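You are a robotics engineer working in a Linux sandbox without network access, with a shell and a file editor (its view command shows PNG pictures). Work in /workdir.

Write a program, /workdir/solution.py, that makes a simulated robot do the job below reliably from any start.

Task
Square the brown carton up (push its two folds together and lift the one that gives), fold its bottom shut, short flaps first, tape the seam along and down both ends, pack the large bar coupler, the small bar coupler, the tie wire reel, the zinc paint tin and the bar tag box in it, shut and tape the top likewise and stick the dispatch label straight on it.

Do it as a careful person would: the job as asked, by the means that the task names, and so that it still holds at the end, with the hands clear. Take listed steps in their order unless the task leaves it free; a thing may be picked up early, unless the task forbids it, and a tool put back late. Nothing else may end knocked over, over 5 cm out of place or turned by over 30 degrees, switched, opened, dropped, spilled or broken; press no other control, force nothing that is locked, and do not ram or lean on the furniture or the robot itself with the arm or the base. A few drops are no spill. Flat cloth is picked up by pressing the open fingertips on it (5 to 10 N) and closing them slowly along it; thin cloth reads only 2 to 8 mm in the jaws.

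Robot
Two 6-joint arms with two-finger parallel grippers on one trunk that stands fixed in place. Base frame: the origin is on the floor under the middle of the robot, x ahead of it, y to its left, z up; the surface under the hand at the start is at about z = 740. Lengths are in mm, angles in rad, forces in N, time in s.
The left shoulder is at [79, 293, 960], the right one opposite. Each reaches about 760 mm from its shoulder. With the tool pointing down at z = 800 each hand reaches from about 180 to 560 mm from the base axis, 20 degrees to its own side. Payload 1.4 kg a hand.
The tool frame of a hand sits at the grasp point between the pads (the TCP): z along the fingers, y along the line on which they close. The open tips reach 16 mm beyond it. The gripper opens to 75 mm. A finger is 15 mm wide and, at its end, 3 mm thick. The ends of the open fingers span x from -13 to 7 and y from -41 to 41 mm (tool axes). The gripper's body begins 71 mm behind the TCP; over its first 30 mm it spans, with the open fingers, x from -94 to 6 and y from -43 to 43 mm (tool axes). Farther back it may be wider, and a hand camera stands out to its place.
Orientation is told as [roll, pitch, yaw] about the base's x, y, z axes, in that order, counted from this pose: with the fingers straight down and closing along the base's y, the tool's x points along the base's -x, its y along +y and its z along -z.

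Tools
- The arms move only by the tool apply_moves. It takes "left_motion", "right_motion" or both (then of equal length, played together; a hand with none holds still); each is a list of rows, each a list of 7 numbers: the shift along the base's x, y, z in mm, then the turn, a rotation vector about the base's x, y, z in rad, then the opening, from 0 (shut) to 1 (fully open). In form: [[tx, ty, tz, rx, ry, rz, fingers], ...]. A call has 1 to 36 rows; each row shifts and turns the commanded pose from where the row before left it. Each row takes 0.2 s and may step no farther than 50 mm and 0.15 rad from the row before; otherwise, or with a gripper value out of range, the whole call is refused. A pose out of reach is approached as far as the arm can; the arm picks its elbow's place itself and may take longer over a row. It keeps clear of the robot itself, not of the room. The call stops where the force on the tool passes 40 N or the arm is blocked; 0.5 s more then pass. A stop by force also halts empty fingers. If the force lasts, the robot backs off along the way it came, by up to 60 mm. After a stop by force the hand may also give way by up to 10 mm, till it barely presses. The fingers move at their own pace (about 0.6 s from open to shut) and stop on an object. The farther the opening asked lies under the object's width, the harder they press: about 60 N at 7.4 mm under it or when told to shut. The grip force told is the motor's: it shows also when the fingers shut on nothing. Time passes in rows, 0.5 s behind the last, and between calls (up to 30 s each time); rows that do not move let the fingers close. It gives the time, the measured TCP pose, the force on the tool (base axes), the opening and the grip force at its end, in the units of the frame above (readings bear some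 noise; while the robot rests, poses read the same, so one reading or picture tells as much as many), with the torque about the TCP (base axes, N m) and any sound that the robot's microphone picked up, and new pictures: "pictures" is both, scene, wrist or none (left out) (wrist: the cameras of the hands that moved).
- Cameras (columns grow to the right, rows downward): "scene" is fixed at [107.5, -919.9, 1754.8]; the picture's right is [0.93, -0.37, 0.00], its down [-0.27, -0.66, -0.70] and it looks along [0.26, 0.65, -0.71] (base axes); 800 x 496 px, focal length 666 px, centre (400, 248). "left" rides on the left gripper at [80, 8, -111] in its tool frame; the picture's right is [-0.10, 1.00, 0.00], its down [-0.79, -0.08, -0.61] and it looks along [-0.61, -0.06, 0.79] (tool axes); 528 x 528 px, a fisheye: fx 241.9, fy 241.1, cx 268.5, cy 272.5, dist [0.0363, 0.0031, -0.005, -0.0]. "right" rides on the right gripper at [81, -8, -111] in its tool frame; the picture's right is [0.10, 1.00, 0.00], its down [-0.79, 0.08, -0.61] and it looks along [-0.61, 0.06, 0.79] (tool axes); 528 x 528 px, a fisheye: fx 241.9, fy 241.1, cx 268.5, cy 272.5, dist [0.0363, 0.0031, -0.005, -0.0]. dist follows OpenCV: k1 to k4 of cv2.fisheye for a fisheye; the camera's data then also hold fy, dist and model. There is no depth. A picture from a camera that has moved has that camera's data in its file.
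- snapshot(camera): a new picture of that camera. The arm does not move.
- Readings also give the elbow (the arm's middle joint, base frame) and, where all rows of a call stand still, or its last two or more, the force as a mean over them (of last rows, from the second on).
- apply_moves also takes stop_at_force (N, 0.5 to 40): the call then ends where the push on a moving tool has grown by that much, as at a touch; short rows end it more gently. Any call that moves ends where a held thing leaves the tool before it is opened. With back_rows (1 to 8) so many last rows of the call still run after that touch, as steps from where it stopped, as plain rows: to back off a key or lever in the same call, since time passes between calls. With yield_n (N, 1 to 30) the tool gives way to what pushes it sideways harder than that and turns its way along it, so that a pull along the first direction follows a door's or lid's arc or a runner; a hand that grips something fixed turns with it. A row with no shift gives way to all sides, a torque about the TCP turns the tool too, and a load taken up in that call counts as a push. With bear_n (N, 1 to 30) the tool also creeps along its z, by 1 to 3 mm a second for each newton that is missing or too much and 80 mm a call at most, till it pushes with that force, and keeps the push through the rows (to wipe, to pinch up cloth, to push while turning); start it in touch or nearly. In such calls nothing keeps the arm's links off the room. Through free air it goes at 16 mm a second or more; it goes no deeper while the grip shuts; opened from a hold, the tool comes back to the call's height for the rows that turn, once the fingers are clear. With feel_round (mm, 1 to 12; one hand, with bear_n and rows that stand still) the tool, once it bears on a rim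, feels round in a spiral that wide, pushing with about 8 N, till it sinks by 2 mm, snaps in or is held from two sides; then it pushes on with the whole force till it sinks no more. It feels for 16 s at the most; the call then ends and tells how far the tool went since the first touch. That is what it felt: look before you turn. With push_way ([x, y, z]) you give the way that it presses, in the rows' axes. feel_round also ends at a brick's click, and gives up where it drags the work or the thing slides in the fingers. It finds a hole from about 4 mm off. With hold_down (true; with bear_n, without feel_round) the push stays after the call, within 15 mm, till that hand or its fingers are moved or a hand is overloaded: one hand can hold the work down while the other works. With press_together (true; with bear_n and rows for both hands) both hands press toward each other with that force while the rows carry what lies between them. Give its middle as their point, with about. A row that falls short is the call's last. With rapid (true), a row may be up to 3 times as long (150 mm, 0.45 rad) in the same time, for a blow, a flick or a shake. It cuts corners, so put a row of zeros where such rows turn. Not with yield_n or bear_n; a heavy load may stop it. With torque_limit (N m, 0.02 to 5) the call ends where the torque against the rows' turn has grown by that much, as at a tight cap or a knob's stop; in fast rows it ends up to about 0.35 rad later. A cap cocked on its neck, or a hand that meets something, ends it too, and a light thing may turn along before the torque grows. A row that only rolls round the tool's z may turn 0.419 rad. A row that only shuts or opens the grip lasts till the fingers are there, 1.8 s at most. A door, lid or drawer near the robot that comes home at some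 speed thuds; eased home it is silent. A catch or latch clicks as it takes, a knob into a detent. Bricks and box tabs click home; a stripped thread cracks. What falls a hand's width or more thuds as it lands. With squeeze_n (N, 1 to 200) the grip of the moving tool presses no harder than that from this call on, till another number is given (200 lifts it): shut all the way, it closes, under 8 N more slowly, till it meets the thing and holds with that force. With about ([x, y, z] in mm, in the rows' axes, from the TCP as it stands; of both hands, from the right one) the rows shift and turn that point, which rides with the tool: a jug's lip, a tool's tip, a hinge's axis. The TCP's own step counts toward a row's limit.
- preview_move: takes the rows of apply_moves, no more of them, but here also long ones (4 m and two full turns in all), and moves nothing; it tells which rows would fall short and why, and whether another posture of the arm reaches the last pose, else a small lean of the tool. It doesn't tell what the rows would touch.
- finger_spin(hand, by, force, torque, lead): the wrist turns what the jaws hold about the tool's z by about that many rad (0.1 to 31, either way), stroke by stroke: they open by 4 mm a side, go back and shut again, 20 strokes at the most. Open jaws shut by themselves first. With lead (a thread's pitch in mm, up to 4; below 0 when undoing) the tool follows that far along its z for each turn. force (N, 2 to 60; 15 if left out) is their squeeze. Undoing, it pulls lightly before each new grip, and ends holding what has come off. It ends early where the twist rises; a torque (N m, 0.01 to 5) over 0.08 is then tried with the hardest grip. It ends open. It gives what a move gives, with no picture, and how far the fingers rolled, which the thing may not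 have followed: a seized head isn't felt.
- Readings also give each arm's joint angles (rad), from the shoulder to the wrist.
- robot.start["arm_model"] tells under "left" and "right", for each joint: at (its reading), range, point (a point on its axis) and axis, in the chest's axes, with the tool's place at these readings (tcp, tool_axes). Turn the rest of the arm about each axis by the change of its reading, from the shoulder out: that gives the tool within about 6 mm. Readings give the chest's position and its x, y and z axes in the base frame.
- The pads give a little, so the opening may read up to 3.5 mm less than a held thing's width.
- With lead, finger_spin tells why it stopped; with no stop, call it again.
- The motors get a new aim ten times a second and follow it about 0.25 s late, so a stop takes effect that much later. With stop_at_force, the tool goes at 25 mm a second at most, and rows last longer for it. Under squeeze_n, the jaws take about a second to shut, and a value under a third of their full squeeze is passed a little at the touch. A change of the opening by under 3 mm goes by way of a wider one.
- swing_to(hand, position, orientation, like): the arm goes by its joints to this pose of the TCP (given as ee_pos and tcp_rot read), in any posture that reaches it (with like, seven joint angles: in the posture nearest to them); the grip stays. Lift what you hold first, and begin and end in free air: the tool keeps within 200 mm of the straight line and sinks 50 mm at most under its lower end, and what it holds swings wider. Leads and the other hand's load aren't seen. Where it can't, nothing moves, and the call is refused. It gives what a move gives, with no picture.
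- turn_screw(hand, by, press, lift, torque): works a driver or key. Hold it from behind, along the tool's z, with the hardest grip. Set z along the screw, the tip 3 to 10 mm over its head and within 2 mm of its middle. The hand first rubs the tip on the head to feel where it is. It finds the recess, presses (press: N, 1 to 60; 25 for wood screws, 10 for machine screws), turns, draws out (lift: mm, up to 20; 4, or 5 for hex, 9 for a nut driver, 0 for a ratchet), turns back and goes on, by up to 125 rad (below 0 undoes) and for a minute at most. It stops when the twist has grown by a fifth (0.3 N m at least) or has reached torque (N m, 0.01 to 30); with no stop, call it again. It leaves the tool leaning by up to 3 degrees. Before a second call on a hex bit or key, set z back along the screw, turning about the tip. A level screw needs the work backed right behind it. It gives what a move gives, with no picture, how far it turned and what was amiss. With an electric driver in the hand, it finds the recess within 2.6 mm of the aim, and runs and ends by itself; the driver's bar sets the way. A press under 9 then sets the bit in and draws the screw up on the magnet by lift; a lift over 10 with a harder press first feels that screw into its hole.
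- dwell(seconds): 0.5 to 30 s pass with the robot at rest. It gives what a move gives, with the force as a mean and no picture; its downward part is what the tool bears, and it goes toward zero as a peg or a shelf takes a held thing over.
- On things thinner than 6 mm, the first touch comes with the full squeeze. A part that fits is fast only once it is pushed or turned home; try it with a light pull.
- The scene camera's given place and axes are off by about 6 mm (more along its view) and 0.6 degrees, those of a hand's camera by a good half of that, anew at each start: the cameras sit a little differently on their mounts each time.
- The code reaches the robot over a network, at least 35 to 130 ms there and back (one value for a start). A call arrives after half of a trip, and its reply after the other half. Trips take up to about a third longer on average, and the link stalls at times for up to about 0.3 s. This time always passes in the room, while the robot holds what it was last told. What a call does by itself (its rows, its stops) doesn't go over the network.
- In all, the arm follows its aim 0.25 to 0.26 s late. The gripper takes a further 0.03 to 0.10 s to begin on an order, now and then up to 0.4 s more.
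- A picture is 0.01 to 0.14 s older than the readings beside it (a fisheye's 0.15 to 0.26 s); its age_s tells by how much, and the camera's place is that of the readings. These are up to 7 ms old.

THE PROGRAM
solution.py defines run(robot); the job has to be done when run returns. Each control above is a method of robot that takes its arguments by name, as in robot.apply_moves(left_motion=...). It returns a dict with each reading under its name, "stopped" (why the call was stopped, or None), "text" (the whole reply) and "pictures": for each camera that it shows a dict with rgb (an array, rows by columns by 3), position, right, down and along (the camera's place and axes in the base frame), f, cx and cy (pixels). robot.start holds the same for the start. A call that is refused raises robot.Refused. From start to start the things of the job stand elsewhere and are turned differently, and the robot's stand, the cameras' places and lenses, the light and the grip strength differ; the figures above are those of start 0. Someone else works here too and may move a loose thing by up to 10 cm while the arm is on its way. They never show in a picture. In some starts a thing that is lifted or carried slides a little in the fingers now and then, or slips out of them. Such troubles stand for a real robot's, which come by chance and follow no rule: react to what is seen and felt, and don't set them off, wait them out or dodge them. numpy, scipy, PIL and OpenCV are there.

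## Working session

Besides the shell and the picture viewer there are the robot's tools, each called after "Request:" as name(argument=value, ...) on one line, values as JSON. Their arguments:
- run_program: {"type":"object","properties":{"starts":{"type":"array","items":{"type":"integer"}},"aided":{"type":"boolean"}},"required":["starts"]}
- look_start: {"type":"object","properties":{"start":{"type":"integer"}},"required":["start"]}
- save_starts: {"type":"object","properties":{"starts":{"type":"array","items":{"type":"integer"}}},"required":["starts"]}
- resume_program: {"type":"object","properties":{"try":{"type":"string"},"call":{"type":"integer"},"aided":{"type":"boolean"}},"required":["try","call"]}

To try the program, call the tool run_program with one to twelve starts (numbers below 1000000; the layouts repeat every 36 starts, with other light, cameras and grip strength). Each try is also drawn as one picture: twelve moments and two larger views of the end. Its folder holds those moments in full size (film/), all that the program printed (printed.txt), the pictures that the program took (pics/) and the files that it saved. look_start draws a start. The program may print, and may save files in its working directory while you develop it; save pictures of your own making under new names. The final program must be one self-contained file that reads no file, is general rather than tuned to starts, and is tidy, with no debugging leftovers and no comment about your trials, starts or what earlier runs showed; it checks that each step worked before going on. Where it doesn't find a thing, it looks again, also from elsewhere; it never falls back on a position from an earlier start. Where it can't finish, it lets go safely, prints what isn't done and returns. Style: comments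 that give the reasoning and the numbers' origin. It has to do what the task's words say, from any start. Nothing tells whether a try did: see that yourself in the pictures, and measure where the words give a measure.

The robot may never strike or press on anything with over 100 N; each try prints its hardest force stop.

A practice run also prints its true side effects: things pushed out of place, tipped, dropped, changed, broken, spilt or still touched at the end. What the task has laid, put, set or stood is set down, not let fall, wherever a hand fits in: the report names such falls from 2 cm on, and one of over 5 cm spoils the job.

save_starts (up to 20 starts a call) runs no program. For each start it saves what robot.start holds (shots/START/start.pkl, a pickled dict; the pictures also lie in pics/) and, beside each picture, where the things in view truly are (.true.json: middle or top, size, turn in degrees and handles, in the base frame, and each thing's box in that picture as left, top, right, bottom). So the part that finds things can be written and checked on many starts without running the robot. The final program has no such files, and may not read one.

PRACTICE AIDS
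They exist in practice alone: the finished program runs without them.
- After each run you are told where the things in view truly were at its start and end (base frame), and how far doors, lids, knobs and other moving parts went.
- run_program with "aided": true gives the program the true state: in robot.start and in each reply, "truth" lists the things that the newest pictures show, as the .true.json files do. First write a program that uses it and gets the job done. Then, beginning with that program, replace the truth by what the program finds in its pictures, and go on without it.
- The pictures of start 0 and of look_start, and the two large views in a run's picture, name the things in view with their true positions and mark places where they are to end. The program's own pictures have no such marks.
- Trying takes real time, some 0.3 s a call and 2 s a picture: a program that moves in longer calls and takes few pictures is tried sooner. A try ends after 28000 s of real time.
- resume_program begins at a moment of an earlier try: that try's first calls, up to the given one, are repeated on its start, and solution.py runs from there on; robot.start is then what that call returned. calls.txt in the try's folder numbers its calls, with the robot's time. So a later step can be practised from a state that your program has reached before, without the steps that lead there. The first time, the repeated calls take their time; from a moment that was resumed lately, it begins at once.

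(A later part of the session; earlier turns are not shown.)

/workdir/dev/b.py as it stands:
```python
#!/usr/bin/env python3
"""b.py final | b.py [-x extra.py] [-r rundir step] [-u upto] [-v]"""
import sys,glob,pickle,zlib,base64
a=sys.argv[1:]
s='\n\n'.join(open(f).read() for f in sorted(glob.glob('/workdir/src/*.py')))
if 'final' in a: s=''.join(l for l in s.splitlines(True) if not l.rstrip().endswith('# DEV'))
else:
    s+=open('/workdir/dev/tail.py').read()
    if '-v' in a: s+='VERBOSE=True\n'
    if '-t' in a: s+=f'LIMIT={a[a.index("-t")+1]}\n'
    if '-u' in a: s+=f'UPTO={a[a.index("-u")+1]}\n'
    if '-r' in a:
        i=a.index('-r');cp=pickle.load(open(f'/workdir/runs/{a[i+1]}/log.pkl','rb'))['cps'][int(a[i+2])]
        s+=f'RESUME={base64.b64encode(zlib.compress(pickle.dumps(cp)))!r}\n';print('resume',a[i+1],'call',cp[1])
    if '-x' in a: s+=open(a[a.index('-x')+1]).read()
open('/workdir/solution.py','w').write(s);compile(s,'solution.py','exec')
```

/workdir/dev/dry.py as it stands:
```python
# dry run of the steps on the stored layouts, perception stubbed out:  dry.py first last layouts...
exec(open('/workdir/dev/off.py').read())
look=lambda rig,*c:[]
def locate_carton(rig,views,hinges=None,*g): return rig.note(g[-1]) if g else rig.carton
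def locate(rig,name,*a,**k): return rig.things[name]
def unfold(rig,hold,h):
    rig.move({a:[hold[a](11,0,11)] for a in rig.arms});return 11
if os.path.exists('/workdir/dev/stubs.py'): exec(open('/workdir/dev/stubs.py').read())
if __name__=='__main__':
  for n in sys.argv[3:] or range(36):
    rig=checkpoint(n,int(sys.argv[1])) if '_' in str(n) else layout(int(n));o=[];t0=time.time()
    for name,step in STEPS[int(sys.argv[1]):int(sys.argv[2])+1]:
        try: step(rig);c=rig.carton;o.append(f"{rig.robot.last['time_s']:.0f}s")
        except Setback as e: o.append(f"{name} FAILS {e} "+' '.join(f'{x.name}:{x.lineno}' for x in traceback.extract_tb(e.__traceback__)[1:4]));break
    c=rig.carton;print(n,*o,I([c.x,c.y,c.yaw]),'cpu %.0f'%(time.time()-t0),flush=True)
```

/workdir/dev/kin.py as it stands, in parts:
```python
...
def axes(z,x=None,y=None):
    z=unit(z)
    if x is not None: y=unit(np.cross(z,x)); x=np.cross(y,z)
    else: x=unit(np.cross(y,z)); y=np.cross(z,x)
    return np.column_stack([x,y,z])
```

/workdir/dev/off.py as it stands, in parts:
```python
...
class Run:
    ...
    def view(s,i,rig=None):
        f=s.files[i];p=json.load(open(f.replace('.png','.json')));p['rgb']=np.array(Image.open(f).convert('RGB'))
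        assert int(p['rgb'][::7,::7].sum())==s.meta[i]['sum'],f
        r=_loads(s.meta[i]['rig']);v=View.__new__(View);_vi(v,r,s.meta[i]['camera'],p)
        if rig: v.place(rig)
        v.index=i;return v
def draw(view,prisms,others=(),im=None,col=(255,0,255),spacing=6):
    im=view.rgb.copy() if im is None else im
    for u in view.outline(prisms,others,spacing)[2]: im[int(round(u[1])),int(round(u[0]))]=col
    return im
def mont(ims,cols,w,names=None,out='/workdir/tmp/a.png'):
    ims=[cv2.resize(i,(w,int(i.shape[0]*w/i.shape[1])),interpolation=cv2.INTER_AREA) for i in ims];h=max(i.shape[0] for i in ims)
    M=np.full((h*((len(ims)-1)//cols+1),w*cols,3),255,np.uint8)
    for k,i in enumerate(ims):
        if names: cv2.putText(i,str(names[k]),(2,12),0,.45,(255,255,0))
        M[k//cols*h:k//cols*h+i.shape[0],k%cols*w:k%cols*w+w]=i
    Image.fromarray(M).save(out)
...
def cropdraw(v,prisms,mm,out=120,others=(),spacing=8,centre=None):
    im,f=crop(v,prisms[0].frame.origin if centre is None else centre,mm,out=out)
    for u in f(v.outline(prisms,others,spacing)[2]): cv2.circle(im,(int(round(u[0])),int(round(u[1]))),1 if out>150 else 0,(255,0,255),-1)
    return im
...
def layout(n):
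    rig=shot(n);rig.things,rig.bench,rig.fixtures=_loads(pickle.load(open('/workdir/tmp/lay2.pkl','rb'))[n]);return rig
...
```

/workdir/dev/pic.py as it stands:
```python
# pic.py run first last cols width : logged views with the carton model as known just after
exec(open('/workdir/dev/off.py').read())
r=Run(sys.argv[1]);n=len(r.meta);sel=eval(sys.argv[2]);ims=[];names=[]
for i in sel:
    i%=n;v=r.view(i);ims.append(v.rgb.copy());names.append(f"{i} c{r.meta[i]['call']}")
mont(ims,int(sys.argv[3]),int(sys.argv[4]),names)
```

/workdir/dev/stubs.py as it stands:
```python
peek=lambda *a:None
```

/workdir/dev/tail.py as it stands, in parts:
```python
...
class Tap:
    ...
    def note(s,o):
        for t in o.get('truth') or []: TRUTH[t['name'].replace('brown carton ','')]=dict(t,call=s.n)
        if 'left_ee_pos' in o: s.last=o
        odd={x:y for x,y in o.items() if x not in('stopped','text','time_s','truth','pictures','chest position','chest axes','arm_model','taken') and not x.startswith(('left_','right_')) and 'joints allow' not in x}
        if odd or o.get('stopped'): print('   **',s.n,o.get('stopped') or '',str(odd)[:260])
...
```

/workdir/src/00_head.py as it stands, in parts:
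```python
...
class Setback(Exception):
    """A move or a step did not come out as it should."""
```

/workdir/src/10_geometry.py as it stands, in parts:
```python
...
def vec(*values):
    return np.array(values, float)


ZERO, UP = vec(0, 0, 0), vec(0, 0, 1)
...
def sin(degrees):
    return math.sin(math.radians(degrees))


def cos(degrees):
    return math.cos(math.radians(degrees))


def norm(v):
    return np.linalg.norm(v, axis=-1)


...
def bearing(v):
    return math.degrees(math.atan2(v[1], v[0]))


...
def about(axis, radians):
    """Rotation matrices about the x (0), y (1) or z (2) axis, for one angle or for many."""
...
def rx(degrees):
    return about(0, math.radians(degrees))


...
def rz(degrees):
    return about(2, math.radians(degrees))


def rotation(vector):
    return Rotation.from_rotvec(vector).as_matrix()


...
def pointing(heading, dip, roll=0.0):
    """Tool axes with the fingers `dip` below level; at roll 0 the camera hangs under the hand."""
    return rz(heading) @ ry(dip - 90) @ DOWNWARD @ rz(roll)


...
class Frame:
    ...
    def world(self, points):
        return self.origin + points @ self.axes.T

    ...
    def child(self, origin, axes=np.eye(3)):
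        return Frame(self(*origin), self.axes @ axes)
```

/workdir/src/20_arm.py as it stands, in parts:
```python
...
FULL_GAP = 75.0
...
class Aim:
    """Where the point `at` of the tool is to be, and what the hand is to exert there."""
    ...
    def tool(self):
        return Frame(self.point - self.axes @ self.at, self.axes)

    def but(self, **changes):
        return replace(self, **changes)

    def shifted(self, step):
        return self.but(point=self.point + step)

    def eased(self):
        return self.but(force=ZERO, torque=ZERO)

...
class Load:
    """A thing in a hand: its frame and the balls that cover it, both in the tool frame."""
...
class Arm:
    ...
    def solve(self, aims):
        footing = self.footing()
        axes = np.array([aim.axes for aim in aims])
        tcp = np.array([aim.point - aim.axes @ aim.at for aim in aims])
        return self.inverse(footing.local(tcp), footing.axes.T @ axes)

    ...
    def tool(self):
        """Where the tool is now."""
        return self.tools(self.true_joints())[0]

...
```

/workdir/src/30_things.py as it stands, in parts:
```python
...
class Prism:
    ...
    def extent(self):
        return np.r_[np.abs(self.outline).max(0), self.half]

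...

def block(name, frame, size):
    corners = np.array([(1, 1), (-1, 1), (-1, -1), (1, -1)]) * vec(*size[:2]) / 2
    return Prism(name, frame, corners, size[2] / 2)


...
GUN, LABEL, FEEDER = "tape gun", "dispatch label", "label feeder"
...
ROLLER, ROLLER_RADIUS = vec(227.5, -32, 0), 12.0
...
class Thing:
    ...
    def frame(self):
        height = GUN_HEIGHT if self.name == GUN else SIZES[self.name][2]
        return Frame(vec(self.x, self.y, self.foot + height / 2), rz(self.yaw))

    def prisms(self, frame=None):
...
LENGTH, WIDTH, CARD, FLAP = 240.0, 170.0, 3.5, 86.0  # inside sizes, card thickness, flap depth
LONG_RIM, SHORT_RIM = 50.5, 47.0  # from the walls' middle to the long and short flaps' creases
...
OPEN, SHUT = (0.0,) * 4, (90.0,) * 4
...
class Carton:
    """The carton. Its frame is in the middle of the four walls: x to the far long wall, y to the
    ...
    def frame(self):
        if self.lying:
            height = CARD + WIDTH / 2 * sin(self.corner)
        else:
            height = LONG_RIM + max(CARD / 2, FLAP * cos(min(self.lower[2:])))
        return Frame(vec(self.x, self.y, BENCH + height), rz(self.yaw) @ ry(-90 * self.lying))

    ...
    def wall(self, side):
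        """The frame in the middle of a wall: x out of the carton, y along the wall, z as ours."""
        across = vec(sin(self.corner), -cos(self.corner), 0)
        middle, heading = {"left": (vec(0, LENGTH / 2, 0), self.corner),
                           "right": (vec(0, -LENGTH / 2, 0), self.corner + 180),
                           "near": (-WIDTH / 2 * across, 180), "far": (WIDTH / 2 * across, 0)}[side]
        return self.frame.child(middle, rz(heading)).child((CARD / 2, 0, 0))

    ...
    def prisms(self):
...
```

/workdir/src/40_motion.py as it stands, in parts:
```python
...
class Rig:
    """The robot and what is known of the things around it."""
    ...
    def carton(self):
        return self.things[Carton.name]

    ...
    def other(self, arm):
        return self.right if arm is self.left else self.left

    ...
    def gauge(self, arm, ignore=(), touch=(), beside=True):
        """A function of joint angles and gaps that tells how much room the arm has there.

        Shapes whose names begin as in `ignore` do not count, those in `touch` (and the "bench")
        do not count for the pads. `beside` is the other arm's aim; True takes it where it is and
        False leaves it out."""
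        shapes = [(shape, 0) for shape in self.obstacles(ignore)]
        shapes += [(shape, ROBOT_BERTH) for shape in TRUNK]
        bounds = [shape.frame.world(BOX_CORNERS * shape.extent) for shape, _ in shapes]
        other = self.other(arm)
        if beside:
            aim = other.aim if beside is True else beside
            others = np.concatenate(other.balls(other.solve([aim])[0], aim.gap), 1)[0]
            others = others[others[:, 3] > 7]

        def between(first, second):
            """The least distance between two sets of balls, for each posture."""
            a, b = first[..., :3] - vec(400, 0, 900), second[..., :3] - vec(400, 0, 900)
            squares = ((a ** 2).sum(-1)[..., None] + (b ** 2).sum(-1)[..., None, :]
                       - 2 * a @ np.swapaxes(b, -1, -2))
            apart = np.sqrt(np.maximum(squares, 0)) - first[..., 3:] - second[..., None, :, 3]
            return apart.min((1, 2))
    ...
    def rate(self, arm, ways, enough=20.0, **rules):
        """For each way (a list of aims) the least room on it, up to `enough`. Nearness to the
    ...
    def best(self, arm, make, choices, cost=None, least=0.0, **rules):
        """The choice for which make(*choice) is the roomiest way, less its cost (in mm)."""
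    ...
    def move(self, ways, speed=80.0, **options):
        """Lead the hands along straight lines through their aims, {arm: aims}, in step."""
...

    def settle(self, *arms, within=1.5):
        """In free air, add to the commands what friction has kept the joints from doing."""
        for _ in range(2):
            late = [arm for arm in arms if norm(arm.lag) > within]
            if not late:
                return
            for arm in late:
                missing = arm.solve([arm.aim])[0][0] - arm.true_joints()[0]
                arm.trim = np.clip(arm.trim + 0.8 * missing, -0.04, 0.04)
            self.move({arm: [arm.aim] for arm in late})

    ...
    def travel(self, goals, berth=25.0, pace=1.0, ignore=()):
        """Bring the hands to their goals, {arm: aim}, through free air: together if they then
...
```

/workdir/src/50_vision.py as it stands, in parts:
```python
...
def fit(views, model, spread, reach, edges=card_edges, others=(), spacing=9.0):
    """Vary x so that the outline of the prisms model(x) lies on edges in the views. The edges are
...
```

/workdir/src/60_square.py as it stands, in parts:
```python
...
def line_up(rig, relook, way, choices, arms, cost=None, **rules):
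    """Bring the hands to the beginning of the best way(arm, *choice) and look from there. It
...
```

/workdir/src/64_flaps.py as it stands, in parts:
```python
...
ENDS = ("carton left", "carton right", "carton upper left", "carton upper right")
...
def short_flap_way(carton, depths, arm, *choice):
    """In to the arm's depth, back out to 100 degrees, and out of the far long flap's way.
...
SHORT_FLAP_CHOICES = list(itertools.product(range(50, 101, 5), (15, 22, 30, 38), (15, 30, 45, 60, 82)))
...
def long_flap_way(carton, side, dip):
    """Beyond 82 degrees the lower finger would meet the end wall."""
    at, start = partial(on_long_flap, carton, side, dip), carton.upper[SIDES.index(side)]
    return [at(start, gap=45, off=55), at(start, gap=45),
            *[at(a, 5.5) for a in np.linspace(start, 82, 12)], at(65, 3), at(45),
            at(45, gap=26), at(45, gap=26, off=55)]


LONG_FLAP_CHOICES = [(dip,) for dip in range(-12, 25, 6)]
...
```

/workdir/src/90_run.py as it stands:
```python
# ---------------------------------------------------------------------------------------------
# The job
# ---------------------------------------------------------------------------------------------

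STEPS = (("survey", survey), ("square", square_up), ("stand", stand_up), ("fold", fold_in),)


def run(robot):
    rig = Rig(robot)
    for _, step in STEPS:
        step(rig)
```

```bash
cd /workdir; sed -i 's/160/155/g' src/64_flaps.py
cat > src/66_tape.py <<'E'
# ---------------------------------------------------------------------------------------------
# Taping
# ---------------------------------------------------------------------------------------------

# The gun is held across its handle, 50 mm ahead of its middle, with the tool's x to the nose.
GUN_IN_HAND = Frame(vec(-50, 0, -7), rx(180))
GUN_WEIGHT, GUN_CENTRE = 4.0, vec(112, 15, 0)
# The roller's way, counted from the middle of the seam: the corners begin and end, the tape ends.
CORNER_RADIUS = ROLLER_RADIUS + 6
CORNER_IN = LENGTH / 2 + CARD - 6
CORNER_OUT = CORNER_IN + CORNER_RADIUS * math.pi / 2
TAPE_END = CORNER_OUT + 60


def on_seam(carton, held, way, slope, push=0.0, off=0.0):
    """The gun's roller so far along its way from right to left. At a `slope` of 90 degrees the
    gun's nose points down, at 0 to the right. Unrolling the tape takes 0.7 N."""
    level = np.clip(way, -CORNER_IN, CORNER_IN)
    bend = np.clip((way - level) / CORNER_RADIUS, -math.pi / 2, math.pi / 2)
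    surface = carton.frame.child((0, level, LONG_RIM + CARD / 2 - 6), about(0, -bend))
    return Aim(surface(0, way - level - bend * CORNER_RADIUS, CORNER_RADIUS + off),
               carton.frame.axes @ pointing(0, 0, slope - 90) @ rx(180) @ held.axes.T,
               force=surface.axes @ vec(0, min(push, 0.7), -push), at=held.world(ROLLER))


def taping_way(carton, held):
    """Up the right end and on to the top, along the seam, and down the left end. The tape sticks
    from some 4 N on, but on the corners the soft arm would slip off with more than 1 N."""
    def knots(*rows):
        return [on_seam(carton, held, *row) for row in rows]
    corner = np.linspace(CORNER_IN, CORNER_OUT, 6)
    return (knots((-TAPE_END, 106, 0, 40), (-TAPE_END, 106), (-TAPE_END, 106, 5),
                  (-CORNER_OUT - 5, 106, 5), *[(-way, 103, 1.2) for way in corner[::-1]],
                  (5 - CORNER_IN, 95, 1.2), (5 - CORNER_IN, 92, 5), (-60, 85, 5)),
            knots((0, 50, 5), (60, 15, 5), (CORNER_IN - 25, 10, 5)),
            knots((CORNER_IN - 5, 10, 5), *[(way, 10, 1.2) for way in corner],
                  (CORNER_OUT + 5, 10, 1.2), (CORNER_OUT + 5, 12, 5), (TAPE_END, 18, 5),
                  (TAPE_END, 18), (TAPE_END - 25, 22, 0, 30), (CORNER_OUT, 25, 0, 60)))
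E
cat > tmp/t.py <<'E'
exec(open('/workdir/dev/dry.py').read().split("if __name__")[0])
rig=layout(2);R=rig.right;L=rig.left
def cover(prisms):
    balls=[]
    for p in prisms:
        r=max(p.extent.min(),8)
        pts=np.array(list(itertools.product(*[np.linspace(r-e,e-r,1+2*int(e>r+1)*math.ceil((e-r)/r/1.3)) for e in np.maximum(p.extent,r)])))
        if len(p.outline)>8: pts[:,:2]*=np.minimum(1,max(p.extent[0]-r,0)/(norm(pts[:,:2])+1e-9))[:,None]
        balls.append(np.c_[p.frame.world(pts),np.full(len(pts),r+2)])
    return np.vstack(balls)
g=rig.things[GUN];rig.things={};rig.fixtures=[]
load=Load(GUN,GUN_IN_HAND,cover(g.prisms(GUN_IN_HAND)),4,GUN_IN_HAND.world(GUN_CENTRE));print(len(load.balls))
for yaw in(-5,5,15,25):
  print('yaw',yaw,' cols cy -210..-90; shortL shortR long tapeB tapeT')
  for cx in(380,405,430,455,480):
    o=[]
    for cy in(-210,-180,-150,-120,-90):
        c=rig.note(Carton(cx,cy,yaw,False,90));R.load=None
        s=[rig.rate(a,[short_flap_way(c,{'left':155,'right':155},a,*ch)[::3] for ch in SHORT_FLAP_CHOICES[::3]],ignore=ENDS,beside=False).max() for a in rig.arms]
        s.append(min(rig.rate(L,[long_flap_way(c,sd,*ch)[::3] for ch in LONG_FLAP_CHOICES],ignore=('carton',),beside=False).max() for sd in('far','near')))
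        R.load=load;R.gap=20
        for low in(OPEN,SHUT):
            c=rig.note(Carton(cx,cy,yaw,False,90,SHUT,low));w=sum(taping_way(c,GUN_IN_HAND),[])
            r=rig.rate(R,[[a] for a in w],ignore=('carton',),beside=False);s.append(r.min() if r.min()>0 else -r.argmin()-.01)
        o.append(' '.join('  x' if v<-90 else f'{v:3.0f}' for v in s))
    print(cx,' |'.join(o))
E
python3 tmp/t.py
```

```text
45
yaw -5  cols cy -210..-90; shortL shortR long tapeB tapeT
380   7  17  20  20  -1 | 20  20  20  18  -1 | 20  20  20  16  -1 | 20  20  19 -28  -2 | 20  20  12 -28 -28
405   x  20  20  20  -1 | 12  20  20  20  -1 | 20  20  20  14  -1 | 20  20  16 -28 -28 | 20  20  10 -28 -28
430   x  20  20  20  -1 |  x  20  20  20  -1 | 13  20  20   7  -1 | 20  20  14 -28 -28 | 20  20   9 -28 -28
455   x  20  20  20  -1 |  x  20  20  18  -1 |  x  20  20 -28  -1 | 13  20  13 -28 -28 | 20  20   8 -28 -28
480   x  20  20  20   5 |  x  20  20  10  -1 |  x  20  16 -28 -28 |  x  20  11 -28 -28 |  9  20   6 -28 -28
yaw 5  cols cy -210..-90; shortL shortR long tapeB tapeT
380  17  15  20  20  -1 | 20  17  20  20  -1 | 20  20  20  20  -1 | 20  20  20  20  -1 | 20  20  20  12  -1
405   x  17  20  20 -25 | 20  17  20  20  -1 | 20  20  20  20  -1 | 20  20  20  20  -1 | 20  20  20   7  -1
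430   x  17  20  20   5 |  9  20  20  20   4 | 20  20  20  20  -1 | 20  20  20  20  -1 | 20  20  20 -28  -1
455   x  13  20  20  10 |  x  17  20  20   7 | 11  20  20  20   5 | 20  20  20  17   3 | 20  20  20 -28 -28
480   x   8  20  20  14 |  x  10  20  20  12 |  x  15  20  20   9 | 10  20  20  11   8 | 20  20  20 -28 -28
yaw 15  cols cy -210..-90; shortL shortR long tapeB tapeT
380  20   6  20  20 -26 | 20   9  20  20 -25 | 20  17  20  20 -25 | 20  17  20  20  -1 | 20  20  20  20  -1
405  13   6  20  20 -26 | 20  11  20  20 -25 | 20  17  20  20 -25 | 20  19  20  20 -25 | 20  20  20  20  -1
430   x   6  20  20 -25 | 17  10  20  20 -25 | 20  13  20  20 -25 | 20  16  20  20 -25 | 20  18  20  20 -25
455   x  -3  20  20 -25 |  x   8  20  20 -25 | 19   8  20  20 -25 | 20   9  20  20 -25 | 20  15  20  20 -25
480   x  -3  20  20   0 |  x   8  20  20   2 |  5   8  20  20   3 | 19   8  20  20   5 | 20  11  20  20   6
yaw 25  cols cy -210..-90; shortL shortR long tapeB tapeT
380  20   x  20  13 -26 | 20   5  20  20 -26 | 20   6  20  20 -26 | 20  13  20  20 -25 | 20  17  20  20 -25
405  16   x  20  13 -26 | 20   3  20  20 -26 | 20   6  20  20 -25 | 20   9  20  20 -25 | 20  11  20  20 -25
430   x   x  20  14 -26 | 20   x  20  20 -26 | 20  -3  20  20 -25 | 20   8  20  20 -25 | 20   8  20  20 -25
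455   x   x  20  15 -26 | 11   x  20  20 -26 | 20  -3  20  20 -25 | 20   2  20  20 -25 | 20   8  20  20 -25
480   x   x  20  16 -26 |  x   x  20  20 -26 | 13   x  20  20 -25 | 20  -3  20  20 -25 | 20   5  20  20 -25
```

```bash
cd /workdir; python3 - <<'E'
p='/workdir/src/40_motion.py';s=open(p).read()
s=s.replace('''            aim = other.aim if beside is True else beside
            others = np.concatenate(other.balls(other.solve([aim])[0], aim.gap), 1)[0]
''','''            aims = [other.aim] if beside is True else beside
            others = np.vstack(np.concatenate(other.balls(other.solve(aims)[0], other.gap), 1))
''').replace('''`beside` is the other arm's aim; True takes it where it is and
        False leaves it out.''','''`beside` lists the other arm's aims; True takes it where it is
        and False leaves it out.''')
open(p,'w').write(s)
p='/workdir/src/30_things.py';s=open(p).read()
s=s.replace('''

def block(name''','''
    def balls(self):
        """Balls (x, y, z, radius) that nearly fill it."""
        radius = max(self.extent.min(), 8)
        reach = np.maximum(self.extent - radius, 0)
        spots = np.array(list(itertools.product(*(
            np.linspace(-r, r, 1 + math.ceil(1.5 * r / radius)) for r in reach))))
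        if len(self.outline) > 8:
            spots[:, :2] *= np.minimum(reach[0] / (norm(spots[:, :2]) + 1e-9), 1)[:, None]
        return np.c_[self.frame.world(spots), np.full(len(spots), radius + 2)]


def block(name''',1)
open(p,'w').write(s)
E
cat > tmp/t.py <<'E'
exec(open('/workdir/dev/dry.py').read().split("if __name__")[0])
rig=layout(2);R=rig.right;L=rig.left
g=rig.things[GUN];rig.things={};rig.fixtures=[]
R.load=Load(GUN,GUN_IN_HAND,np.vstack([p.balls() for p in g.prisms(GUN_IN_HAND)]),4,GUN_IN_HAND.world(GUN_CENTRE));R.gap=20;print(len(R.load.balls))
for pl,low in(((430,-155,5),OPEN),((410,-150,10),OPEN),((430,-130,10),OPEN),((465,-140,5),SHUT)):
    c=rig.note(Carton(*pl,False,90,SHUT,low));w=taping_way(c,GUN_IN_HAND)
    for x,y in((0,40),(50,40),(60,60),(50,0),(0,0),(-50,40)):
        chs=list(itertools.product(range(-150,-29,10),range(15,76,10),range(-150,181,30)))
        s=rig.rate(L,[[Aim(c.frame(x,y,54),pointing(*ch),force=-9*UP)] for ch in chs],enough=40,touch=('carton',),beside=[w[1][-1],w[2][3],w[2][-5],w[2][-4]])
        i=s.argmax();print(pl,x,y,chs[i],'%.0f'%s[i],(s>0).sum())
E
python3 tmp/t.py
```

```text
32
(430, -155, 5) 0 40 (-30, 65, 120) 5 3
(430, -155, 5) 50 40 (-30, 55, 120) -1 0
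(430, -155, 5) 60 60 (-40, 65, 120) -9 0
(430, -155, 5) 50 0 (-60, 45, 60) 2 4
(430, -155, 5) 0 0 (-60, 55, 90) 15 22
(430, -155, 5) -50 40 (-30, 55, 0) 15 15
(410, -150, 10) 0 40 (-50, 65, 120) 0 1
(410, -150, 10) 50 40 (-50, 55, 90) -3 0
(410, -150, 10) 60 60 (-100, 15, 0) -4 0
(410, -150, 10) 50 0 (-30, 35, -30) -4 0
(410, -150, 10) 0 0 (-30, 35, 0) 8 8
(410, -150, 10) -50 40 (-40, 55, -30) 12 11
(430, -130, 10) 0 40 (-30, 65, 120) 2 3
(430, -130, 10) 50 40 (-30, 55, 120) -3 0
(430, -130, 10) 60 60 (-90, 25, 0) -7 0
(430, -130, 10) 50 0 (-30, 45, 120) -1 0
(430, -130, 10) 0 0 (-30, 35, 0) 10 21
(430, -130, 10) -50 40 (-40, 55, -30) 12 16
(465, -140, 5) 0 40 (-40, 75, 120) 9 13
(465, -140, 5) 50 40 (-30, 65, 120) 7 16
(465, -140, 5) 60 60 (-30, 65, 90) 0 2
(465, -140, 5) 50 0 (-30, 55, -60) 18 32
(465, -140, 5) 0 0 (-50, 55, -30) 18 47
(465, -140, 5) -50 40 (-40, 65, -30) 20 24
```

```bash
cd /workdir; python3 - <<'E'
p='/workdir/src/66_tape.py';s=open(p).read()
a=s.index('def taping_way')
s=s[:a]+'''def taping_way(carton, held):
    """Up the right end and on to the top, along the seam, and down the left end. The tape sticks
    from some 4 N on, but on the corners the soft arm would slip off with more than 1 N."""
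    def high(*rows):
        return [on_seam(carton, held, *row) for row in rows]

    def low(*rows):
        """With the hand between the robot's beam below and the left arm above. At over 22
        degrees the blade would scrape the left wall."""
        rises = [880 - on_seam(carton, held, way, 0).point[2] for way, *_ in rows]
        return [on_seam(carton, held, way, np.clip(rise / 3, -12, 22), *rest)
                for rise, (way, *rest) in zip(rises, rows)]
    corner = np.linspace(CORNER_IN, CORNER_OUT, 6)
    return (high((-TAPE_END, 106, 0, 40), (-TAPE_END, 106), (-TAPE_END, 106, 5),
                 (-CORNER_OUT - 5, 106, 5), *[(-way, 103, 1.2) for way in corner[::-1]],
                 (5 - CORNER_IN, 95, 1.2), (5 - CORNER_IN, 92, 5), (-60, 85, 5)),
            high((0, 50, 5), (50, 15, 5)) + low((CORNER_IN - 20, 5)),
            low((CORNER_IN - 5, 5), *[(way, 1.2) for way in corner], (CORNER_OUT + 5, 1.2),
                (CORNER_OUT + 5, 5), (TAPE_END, 5), (TAPE_END,), (TAPE_END - 25, 0, 50)))


def on_both_flaps(carton, along, dip, angle, above=0.0):
    """The left hand's open fingertips on both long flaps, 68 mm from their creases."""
    return Aim(carton.frame(0, along, LONG_RIM + 7 + 68 * cos(angle) + above),
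               pointing(carton.yaw - 90, dip), min(WIDTH + CARD - 136 * sin(angle), FULL_GAP),
               -8 * max(angle / 45 - 1, 0) * UP)


def shutting_way(carton, along, dip):
    return [on_both_flaps(carton, along, dip, 45, 40),
            *[on_both_flaps(carton, along, dip, angle) for angle in range(45, 91, 5)]]


SHUTTING_CHOICES = list(itertools.product((30, 45, 60, 75), (35, 40, 45, 50)))


def steadying_way(carton, across, along, heading, dip, roll):
    """The left fingertips press the carton on the bench, so that it does not give way."""
    aim = Aim(carton.frame(across, along, LONG_RIM + 5), pointing(heading, dip, roll))
    return [aim.shifted(30 * UP), aim, aim.but(force=-9 * UP)]


STEADYING_CHOICES = list(itertools.product((-45, 0, 45), (-20, 10, 40), range(-70, -19, 10),
                                           range(25, 66, 10), range(-60, 121, 30)))


def swung(gun, angle):
    """The gun after its handle has been pushed round. It turns about the far rim of its hub."""
    middle = gun.frame(140, 26, 0)
    place = middle + rz(angle) @ (gun.frame.origin - middle)
    return replace(gun, x=place[0], y=place[1], yaw=gun.yaw + angle)


def at_gun(gun, held=GUN_IN_HAND, gap=0.0):
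    return Aim(gun.frame(*GUN_CENTRE), gun.frame.axes @ held.axes.T, gap, at=held.world(GUN_CENTRE))


def gun_way(gun, skew):
    """The wrist cannot roll far enough to face the handle squarely. So the open fingers come
    down astride it at a `skew`, and swing it round by that much."""
    grip = at_gun(swung(gun, skew), gap=48)
    astride = grip.shifted(gun.frame(50, 0, 0) - swung(gun, skew).frame(50, 0, 0)).but(gap=FULL_GAP)
    return [astride.shifted(70 * UP), astride, grip, grip.shifted(45 * UP)]


def fetch_gun(rig):
    right = rig.right

    def way(_, skew):
        return gun_way(rig.things[GUN], skew)

    skew, = line_up(rig, partial(locate, rig, GUN), way, [(s,) for s in range(-40, 61, 2)], [right],
                    lambda skew: 2 * abs(skew), least=4, ignore=(GUN,), touch=("bench",))[right]
    print("  gun", skew)  # DEV
    aims = way(right, skew)
    rig.move({right: [aims[1].shifted(35 * UP)]})
    rig.settle(right, within=2)
    rig.move({right: aims[1:3]}, 45)
    rig.note(swung(rig.things[GUN], skew))
    rig.grasp(right, GUN, 20, GUN_IN_HAND, GUN_WEIGHT, GUN_CENTRE)
    peek("right")  # DEV
    rig.move({right: [aims[3].but(gap=0)]}, 45)
    peek("right")  # DEV


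def tape(rig):
    """Hold the long flaps shut and run the gun over the seam and both ends."""
    left, right = rig.arms
    if not right.load:
        fetch_gun(rig)
    rig.travel({right: taping_way(rig.carton, right.load.frame)[0][0]}, pace=0.6)
    chosen = line_up(rig, lambda views: locate_carton(rig, views + look(rig, "scene"), (2, 0, 0, 3, 3)),
                     lambda _, *choice: shutting_way(rig.carton, *choice), SHUTTING_CHOICES, [left],
                     lambda along, dip: (along + abs(dip - 45)) / 8, touch=("carton",))[left]
    print("  shut", chosen)  # DEV
    peek("right")  # DEV
    rig.move({left: shutting_way(rig.carton, *chosen)[:1]})
    rig.settle(left)
    rig.move({left: shutting_way(rig.carton, *chosen)}, 50)
    carton = rig.note(replace(rig.carton, upper=SHUT))
    peek("left")  # DEV
    first, middle, last = taping_way(carton, right.load.frame)
    steady = rig.best(left, partial(steadying_way, carton), STEADYING_CHOICES,
                      lambda across, along, *_: (abs(across) - along) / 8,
                      touch=("carton",), beside=[middle[-1], last[4], last[-3], last[-1]])
    print("  steady", steady)  # DEV
    rig.move({right: first[:3]}, 30)
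    rig.move({right: first[3:4]}, 30)
    rig.move({right: first[4:-1]}, 30)
    rig.move({right: first[-1:]}, 30)
    rig.move({left: [left.aim.eased(), left.aim.eased().shifted(60 * UP)]})
    rig.travel({left: Aim(vec(400, 120, 1200), pointing(-30, 30))})
    rig.move({right: middle}, 45)
    peek("left")  # DEV
    rig.travel({left: steadying_way(carton, *steady)[0]}, berth=12)
    rig.move({left: steadying_way(carton, *steady)}, 50)
    rig.move({right: last[:1]}, 30)
    rig.move({right: last[1:-3]}, 30)
    rig.move({right: last[-3:-2]}, 30)
    rig.move({right: last[-2:]}, 30)
    rig.move({left: steadying_way(carton, *steady)[::-1]})
    rig.travel({left: Aim(vec(400, 120, 1200), pointing(-30, 30))}, berth=12)
    peek("left", "scene")  # DEV
    rig.travel({right: first[0].shifted(40 * UP)}, pace=0.6)
    peek("right")  # DEV
    for aim in (Aim(carton.frame(0, 160, 90), pointing(-85, 30)), Aim(carton.frame(0, 60, 130), pointing(-85, 30))):  # DEV
        rig.travel({left: aim})  # DEV
        peek("left")  # DEV
'''
open(p,'w').write(s)
p='/workdir/src/40_motion.py';s=open(p).read()
s=s.replace('''    def settle(self''','''    def grasp(self, arm, name, width, held, weight, centre=ZERO):
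        """Shut the fingers on a thing, which then lies at the frame `held` in the hand."""
        self.grip(arm, 0)
        print(f"  grasp {name} {arm.gap:.1f} of {width}")  # DEV
        if not -6 < arm.gap - width < 5:  # the pads give by up to 3.5 mm
            raise Setback(f"the fingers have missed the {name}")
        balls = np.vstack([prism.balls() for prism in self.things.pop(name).prisms(held)])
        arm.load = Load(name, held, balls, weight, held.world(centre))

    def settle(self''')
open(p,'w').write(s)
p='/workdir/src/90_run.py';s=open(p).read()
s=s.replace('("fold", fold_in),','("fold", fold_in), ("tape", tape),')
open(p,'w').write(s)
open('/workdir/dev/stubs.py','a').write('''_g=Rig.grasp
def _g2(s,arm,name,width,*a,**k):
    s.grip=lambda arm,gap,**o:(setattr(arm,'gap',width),setattr(arm,'aim',arm.aim.but(gap=0)));_g(s,arm,name,width,*a,**k);del s.grip
Rig.grasp=_g2
''')
E
python3 dev/dry.py 4 4 058_start2;  python3 dev/b.py -v -r 058_start2 4
```

```text
  gun 14
  grasp tape gun 20.0 of 20
058_start2 tape FAILS the left hand has no room (-11 mm at best) tape:117 line_up:9 best:137 417,-152,0 cpu 1
resume 058_start2 call 103
```

```bash
cd /workdir; sed -i 's/(along + abs(dip - 45)) \/ 8, touch=("carton",))/(along + abs(dip - 45)) \/ 8, ignore=("carton",))/' src/66_tape.py; python3 dev/dry.py 4 4 058_start2;  python3 dev/b.py -v -r 058_start2 4
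```

```text
  gun 14
  grasp tape gun 20.0 of 20
  shut (30, 40)
  steady (0, 10, -70, 65, 90)
058_start2 87s 417,-152,0 cpu 4
resume 058_start2 call 103
```

Request:
resume_program(try="058_start2", call=103, aided=true)

```text
start 2: the program ran to its end; ended at 263 s after 43 calls; force stops 0; side effects: wk gun is still touched; picture: runs/059_start2/film.png
truly, at the start (base frame, mm): brown carton middle [410.0, -145.0, 742.0], turned -90.0 degrees; large bar coupler middle [311.0, 214.0, 756.0], turned -173.0 degrees; brown carton inside top [365.0, -145.0, 828.0], turned -90.0 degrees; small bar coupler middle [423.0, 61.0, 753.0], turned 125.0 degrees; tie wire reel middle [285.0, 31.0, 755.0], turned -175.0 degrees; zinc paint tin middle [405.0, 250.0, 760.0], turned 73.0 degrees; bar tag box middle [418.0, 147.0, 755.0], turned -172.0 degrees; dispatch label middle [555.0, 70.0, 815.0], turned -90.0 degrees; brown carton left bottom flap middle [320.0, -110.0, 749.0], turned to 0.0 degrees (shut 90.0, open 0.0); brown carton front bottom flap middle [316.0, -145.0, 742.0], turned to 0.0 degrees (shut 90.0, open 0.0); brown carton left wall middle [410.0, -110.0, 749.0], turned to 2.0 degrees (shut 90.0, open 0.0); brown carton left top flap middle [500.0, -110.0, 749.0], turned to 0.0 degrees (shut 90.0, open 0.0); brown carton back bottom flap middle [316.0, -315.0, 752.0], turned to 0.0 degrees (shut 90.0, open 0.0); brown carton front top flap middle [504.0, -145.0, 742.0], turned to 0.0 degrees (shut 90.0, open 0.0); brown carton back wall middle [410.0, -315.0, 752.0], turned to 178.0 degrees (shut 90.0, open 0.0); brown carton back top flap middle [504.0, -315.0, 752.0], turned to 0.0 degrees (shut 90.0, open 0.0)
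truly, at the end (base frame, mm): brown carton middle [495.0, -185.0, 915.0], turned -109.0 degrees; small bar coupler middle [443.0, 102.0, 753.0], turned 105.0 degrees; tie wire reel middle [285.0, 31.0, 755.0], turned -175.0 degrees; zinc paint tin middle [405.0, 250.0, 760.0], turned 73.0 degrees; bar tag box middle [418.0, 147.0, 755.0], turned -172.0 degrees; dispatch label middle [555.0, 70.0, 815.0], turned -90.0 degrees; red tape gun middle [420.0, -416.0, 1025.0], turned 104.0 degrees; brown carton front top flap middle [406.0, -154.0, 915.0], turned to 0.8 degrees (shut 90.0, open 0.0); brown carton left top flap middle [449.0, -44.0, 828.0], turned to 1.2 degrees (shut 90.0, open 0.0); brown carton left wall middle [534.0, -73.0, 828.0], turned to 87.7 degrees (shut 90.0, open 0.0); brown carton front bottom flap middle [571.0, -212.0, 884.0], turned to 46.9 degrees (shut 90.0, open 0.0); brown carton left bottom flap middle [565.0, -130.0, 830.0], turned to 88.8 degrees (shut 90.0, open 0.0); brown carton right wall middle [454.0, -303.0, 828.0], turned to 87.7 degrees (shut 90.0, open 0.0); brown carton right top flap middle [369.0, -274.0, 829.0], turned to -0.0 degrees (shut 90.0, open 0.0); brown carton back top flap middle [404.0, -160.0, 742.0], turned to 0.9 degrees (shut 90.0, open 0.0); brown carton back wall middle [493.0, -191.0, 742.0], turned to 92.3 degrees (shut 90.0, open 0.0)
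truly, parts that move: brown carton left bottom flap turns from 90 (shut) to 0 (open) degrees: 0 at the start, 0 to 170 on the way, 88.8 at the end; brown carton front bottom flap turns from 90 (shut) to 0 (open) degrees: 0 at the start, 0 to 90.3 on the way, 46.9 at the end; brown carton left wall turns from 90 (shut) to 0 (open) degrees: 2 at the start, 2 to 94.3 on the way, 87.7 at the end; brown carton left top flap turns from 90 (shut) to 0 (open) degrees: 0 at the start, 0 to 1.3 on the way, 1.2 at the end; brown carton back bottom flap turns from 90 (shut) to 0 (open) degrees: 0 at the start, -0.2 to 85.2 on the way, 39 at the end; brown carton front top flap turns from 90 (shut) to 0 (open) degrees: 0 at the start, -0.2 to 4.5 on the way, 0.8 at the end; brown carton back wall turns from 90 (shut) to 0 (open) degrees: 178 at the start, 85.7 to 178 on the way, 92.3 at the end; brown carton back top flap turns from 90 (shut) to 0 (open) degrees: 0 at the start, -0.8 to 0.9 on the way, 0.9 at the end
```

```bash
cd /workdir; dev/o; python3 dev/pic.py 059_start2 "[1,2,5,6,-5,-3,-2,-1]" 4 400
```

```text
# 059_start2
== 4 tape call 103 t 166.9 pics 0 cpu 1 wall 0
  search tape gun 0.56 0.74 124 [-0.9  2.   2.4]
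  gun 14
 106 fetch_gun r at 463,-559,805 lag -2,-1,1 -0,0,0 F 0,-0,-0 gap 75.0
 107 settle r at 463,-558,804 lag -2,-0,-0 0,0,0 F -0,-0,1 gap 75.0
 108 fetch_gun r at 473,-572,769 lag -4,5,-0 1,1,-0 F -2,1,-0 gap 48.1
  grasp tape gun 21.8 of 20
      truth [329.0, -153.0, 876.0] -89.0 90 bbf=41 fbf=42 lbf=90 rbf=90 btf=0? ftf=1 ltf=0 rtf=-0? bw=92? lw=88 rw=88?
 111 fetch_gun r at 475,-576,809 lag -2,0,-5 0,0,0 F -1,0,-4 gap 21.8
      truth [329.0, -153.0, 876.0] -89.0 90 bbf=41 fbf=42 lbf=90 rbf=90 btf=0? ftf=1 ltf=0 rtf=-0? bw=92? lw=88 rw=88?
  match 0.86 0.93 292 [ 417.4 -152.5    0.7   90.    90.    90.    42.2   41. ] [-1.5 -3.7 -0.8 -0.8]
  shut (30, 40)
      truth [329.0, -153.0, 876.0] -89.0 90 bbf=41 fbf=42 lbf=90 rbf=90 btf=0? ftf=1 ltf=0 rtf=-0? bw=92 lw=88 rw=88
 118 tape l at 416,-124,1020 lag -1,-1,-2 0,0,-0 F -0,0,-1 gap 75.0
 119 settle l at 416,-123,1020 lag -1,-1,-2 0,0,0 F -2,1,-2 gap 75.0
 120 settle l at 417,-122,1024 lag 0,0,2 -0,-0,0 F 3,-2,2 gap 75.0
 121 tape l at 417,-122,939 lag -0,0,5 -0,0,0 F 0,-0,9 gap 37.6
      truth [329.0, -153.0, 876.0] -89.0 90 bbf=84 fbf=84 lbf=90 rbf=90 btf=0? ftf=1 ltf=0 rtf=-0? bw=92 lw=88 rw=88
  steady (0, 10, -70, 65, 90)
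 123 tape r at 413,-272,865 lag -6,16,3 2,1,2 F -1,-2,-5 gap 21.8
 124 tape r at 413,-271,919 lag -5,17,2 2,1,2 F 0,-3,-5 gap 21.8
 125 tape r at 388,-272,903 lag -31,-7,-38 -2,8,-0 F -0,0,-3 gap 21.8
 126 tape r at 379,-248,893 lag -39,-35,-48 -7,10,-2 F 0,-3,-4 gap 21.8
 127 tape l at 417,-121,996 lag -0,1,2 -1,-0,-0 F -1,2,-1 gap 37.5
 129 tape r at 418,-54,941 lag 1,1,0 10,-3,-0 F 0,-3,5 gap 21.8
      truth [313.0, 13.0, 885.0] -121.0 90 bbf=40 fbf=82 lbf=90 rbf=93 btf=0? ftf=4 ltf=1 rtf=-0? bw=92 lw=88 rw=88
 132 tape l at 415,-147,948 lag -2,-4,16 -3,0,-0 F 2,-0,13 gap 0.0
 133 tape r at 407,-46,939 lag -9,-6,-2 5,-1,-2 F -1,-3,3 gap 21.8
 134 tape r at 406,-23,946 lag -10,-6,28 1,-1,-4 F -1,0,5 gap 21.8
 135 tape r at 409,-30,935 lag -7,-13,72 -13,0,-3 F -0,4,6 gap 21.9
 136 tape r at 413,31,936 lag -2,-2,48 -9,0,-1 F 0,-2,2 gap 21.9
 137 tape l at 415,-142,964 lag -2,1,2 -0,0,-0 F -1,2,-0 gap 0.0
      truth [306.0, 10.0, 876.0] -123.0 90 bbf=50 fbf=90 lbf=90 rbf=90 btf=-1 ftf=3 ltf=1 rtf=-0? bw=91 lw=89 rw=89
      truth [495.0, -185.0, 915.0] -109.0 180 bbf=39 fbf=47 lbf=89 rbf=89 btf=1 ftf=1 ltf=1 rtf=-0? bw=92 lw=88 rw=88
      truth [495.0, -185.0, 915.0] -109.0 180 bbf=39 fbf=47 lbf=89 rbf=89 btf=1 ftf=1 ltf=1 rtf=-0 bw=92 lw=88 rw=88
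      truth [495.0, -185.0, 915.0] -109.0 180 bbf=39? fbf=47 lbf=89 rbf=89 btf=1 ftf=1 ltf=1 rtf=-0 bw=92 lw=88 rw=88
== 5 END call 146 t 262.9 pics 13 cpu 6 wall 146
07:54
```

View /workdir/tmp/a.png

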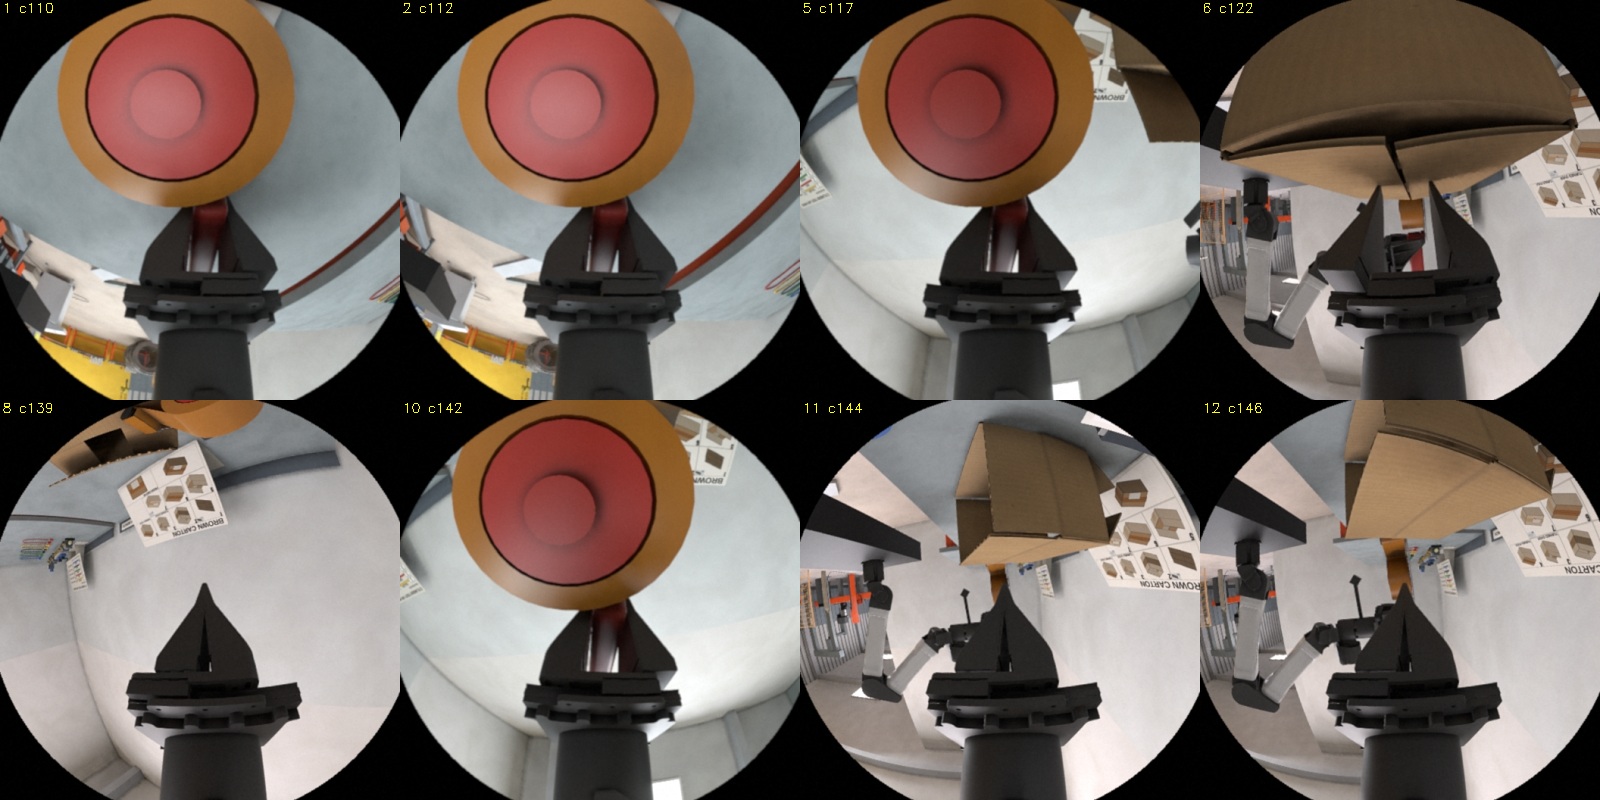

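```bash
cd /workdir; cat > tmp/t.py <<'E'
exec(open('/workdir/dev/off.py').read())
r=Run('059_start2');g=Thing(GUN,0,0,0);ims=[]
print([(i,m['camera'][0],m['call']) for i,m in enumerate(r.meta)])
for i in (0,1,2,5,10):
    t=r.meta[i]['truth'].get('red tape gun');print(i,{k:v for k,v in t.items() if k not in('box','name')})
    rig=r.rig(i);tool=rig.right.tool;print('   tcp',tool.origin,bearing(tool.axes[:,0]),rig.things.get(GUN))
    v=r.view(i)
    if i:
        def model(x):
            f=tool.child(x[:3],rotation(vec(0,x[3],0))).child(GUN_IN_HAND.origin,GUN_IN_HAND.axes);return g.prisms(f)[1:2]
        f=fit([v],model,(5,5,3,.03),8,card_edges,(),6.);print('   ',f.x,f.support,f.count)
        ims.append(draw(v,model(f.x)))
    else: ims.append(draw(v,rig.things[GUN].prisms()))
v=r.view(4);rig=r.rig(4);tool=rig.right.tool
ims=ims[:2]+[cropdraw(v,g.prisms(tool.child(GUN_IN_HAND.origin,GUN_IN_HAND.axes))[::-1],150,528)]
mont(ims,3,528)
E
python3 tmp/t.py
```

```text
[(0, 'r', 105), (1, 'r', 110), (2, 'r', 112), (3, 'l', 115), (4, 's', 116), (5, 'r', 117), (6, 'l', 122), (7, 'l', 130), (8, 'l', 139), (9, 's', 140), (10, 'r', 142), (11, 'l', 144), (12, 'l', 146)]
0 {'centre': [454.0, -571.0, 769.0], 'size': [307.0, 125.0, 58.0], 'yaw': 10.0, 'tilt': 0, 'foot_top_z': [740.0, 798.0], 'handles': [[365.0, -604.0, 769.0]], 'call': 105}
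   tcp [ 417.  -594.6  834.6] 24.015344888058603 Thing(name='tape gun', x=np.float64(368.3207959827431), y=np.float64(-602.0855630880435), yaw=np.float64(10.112037548661277), foot=740.0)
1 {'centre': [457.0, -582.0, 770.0], 'size': [307.0, 125.0, 58.0], 'yaw': 24.0, 'tilt': 1, 'foot_top_z': [739.0, 801.0], 'handles': [[379.0, -637.0, 769.0]], 'call': 110}
   tcp [ 424.6 -614.8  761.5] 24.58780095921277 None
    [ 0.2  1.1 -3.   0. ] 0.9047619047619048 42
2 {'centre': [457.0, -584.0, 811.0], 'size': [307.0, 125.0, 58.0], 'yaw': 24.0, 'tilt': 1, 'foot_top_z': [780.0, 842.0], 'handles': [[379.0, -638.0, 810.0]], 'call': 112}
   tcp [ 425.1 -615.7  802.3] 24.419010155569353 None
    [ 0.6  0.8 -3.2  0. ] 0.9047619047619048 42
5 {'centre': [418.0, -414.0, 979.0], 'size': [307.0, 125.0, 58.0], 'yaw': 95.0, 'tilt': 88, 'foot_top_z': [814.0, 1145.0], 'handles': [[421.0, -424.0, 1074.0]], 'call': 117}
   tcp [ 422.4 -407.6 1022.3] 91.73103652909597 None
    [ 0.6  0.8 -2.9  0. ] 0.8095238095238095 42
10 {'centre': [420.0, -416.0, 1025.0], 'size': [307.0, 125.0, 58.0], 'yaw': 104.0, 'tilt': 87, 'foot_top_z': [859.0, 1191.0], 'handles': [[426.0, -425.0, 1119.0]], 'call': 142}
   tcp [ 425.9 -408.7 1066.4] 90.85574506117817 None
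    [ 0.1 -0.9 -4.1  0. ] 0.8536585365853658 41
```

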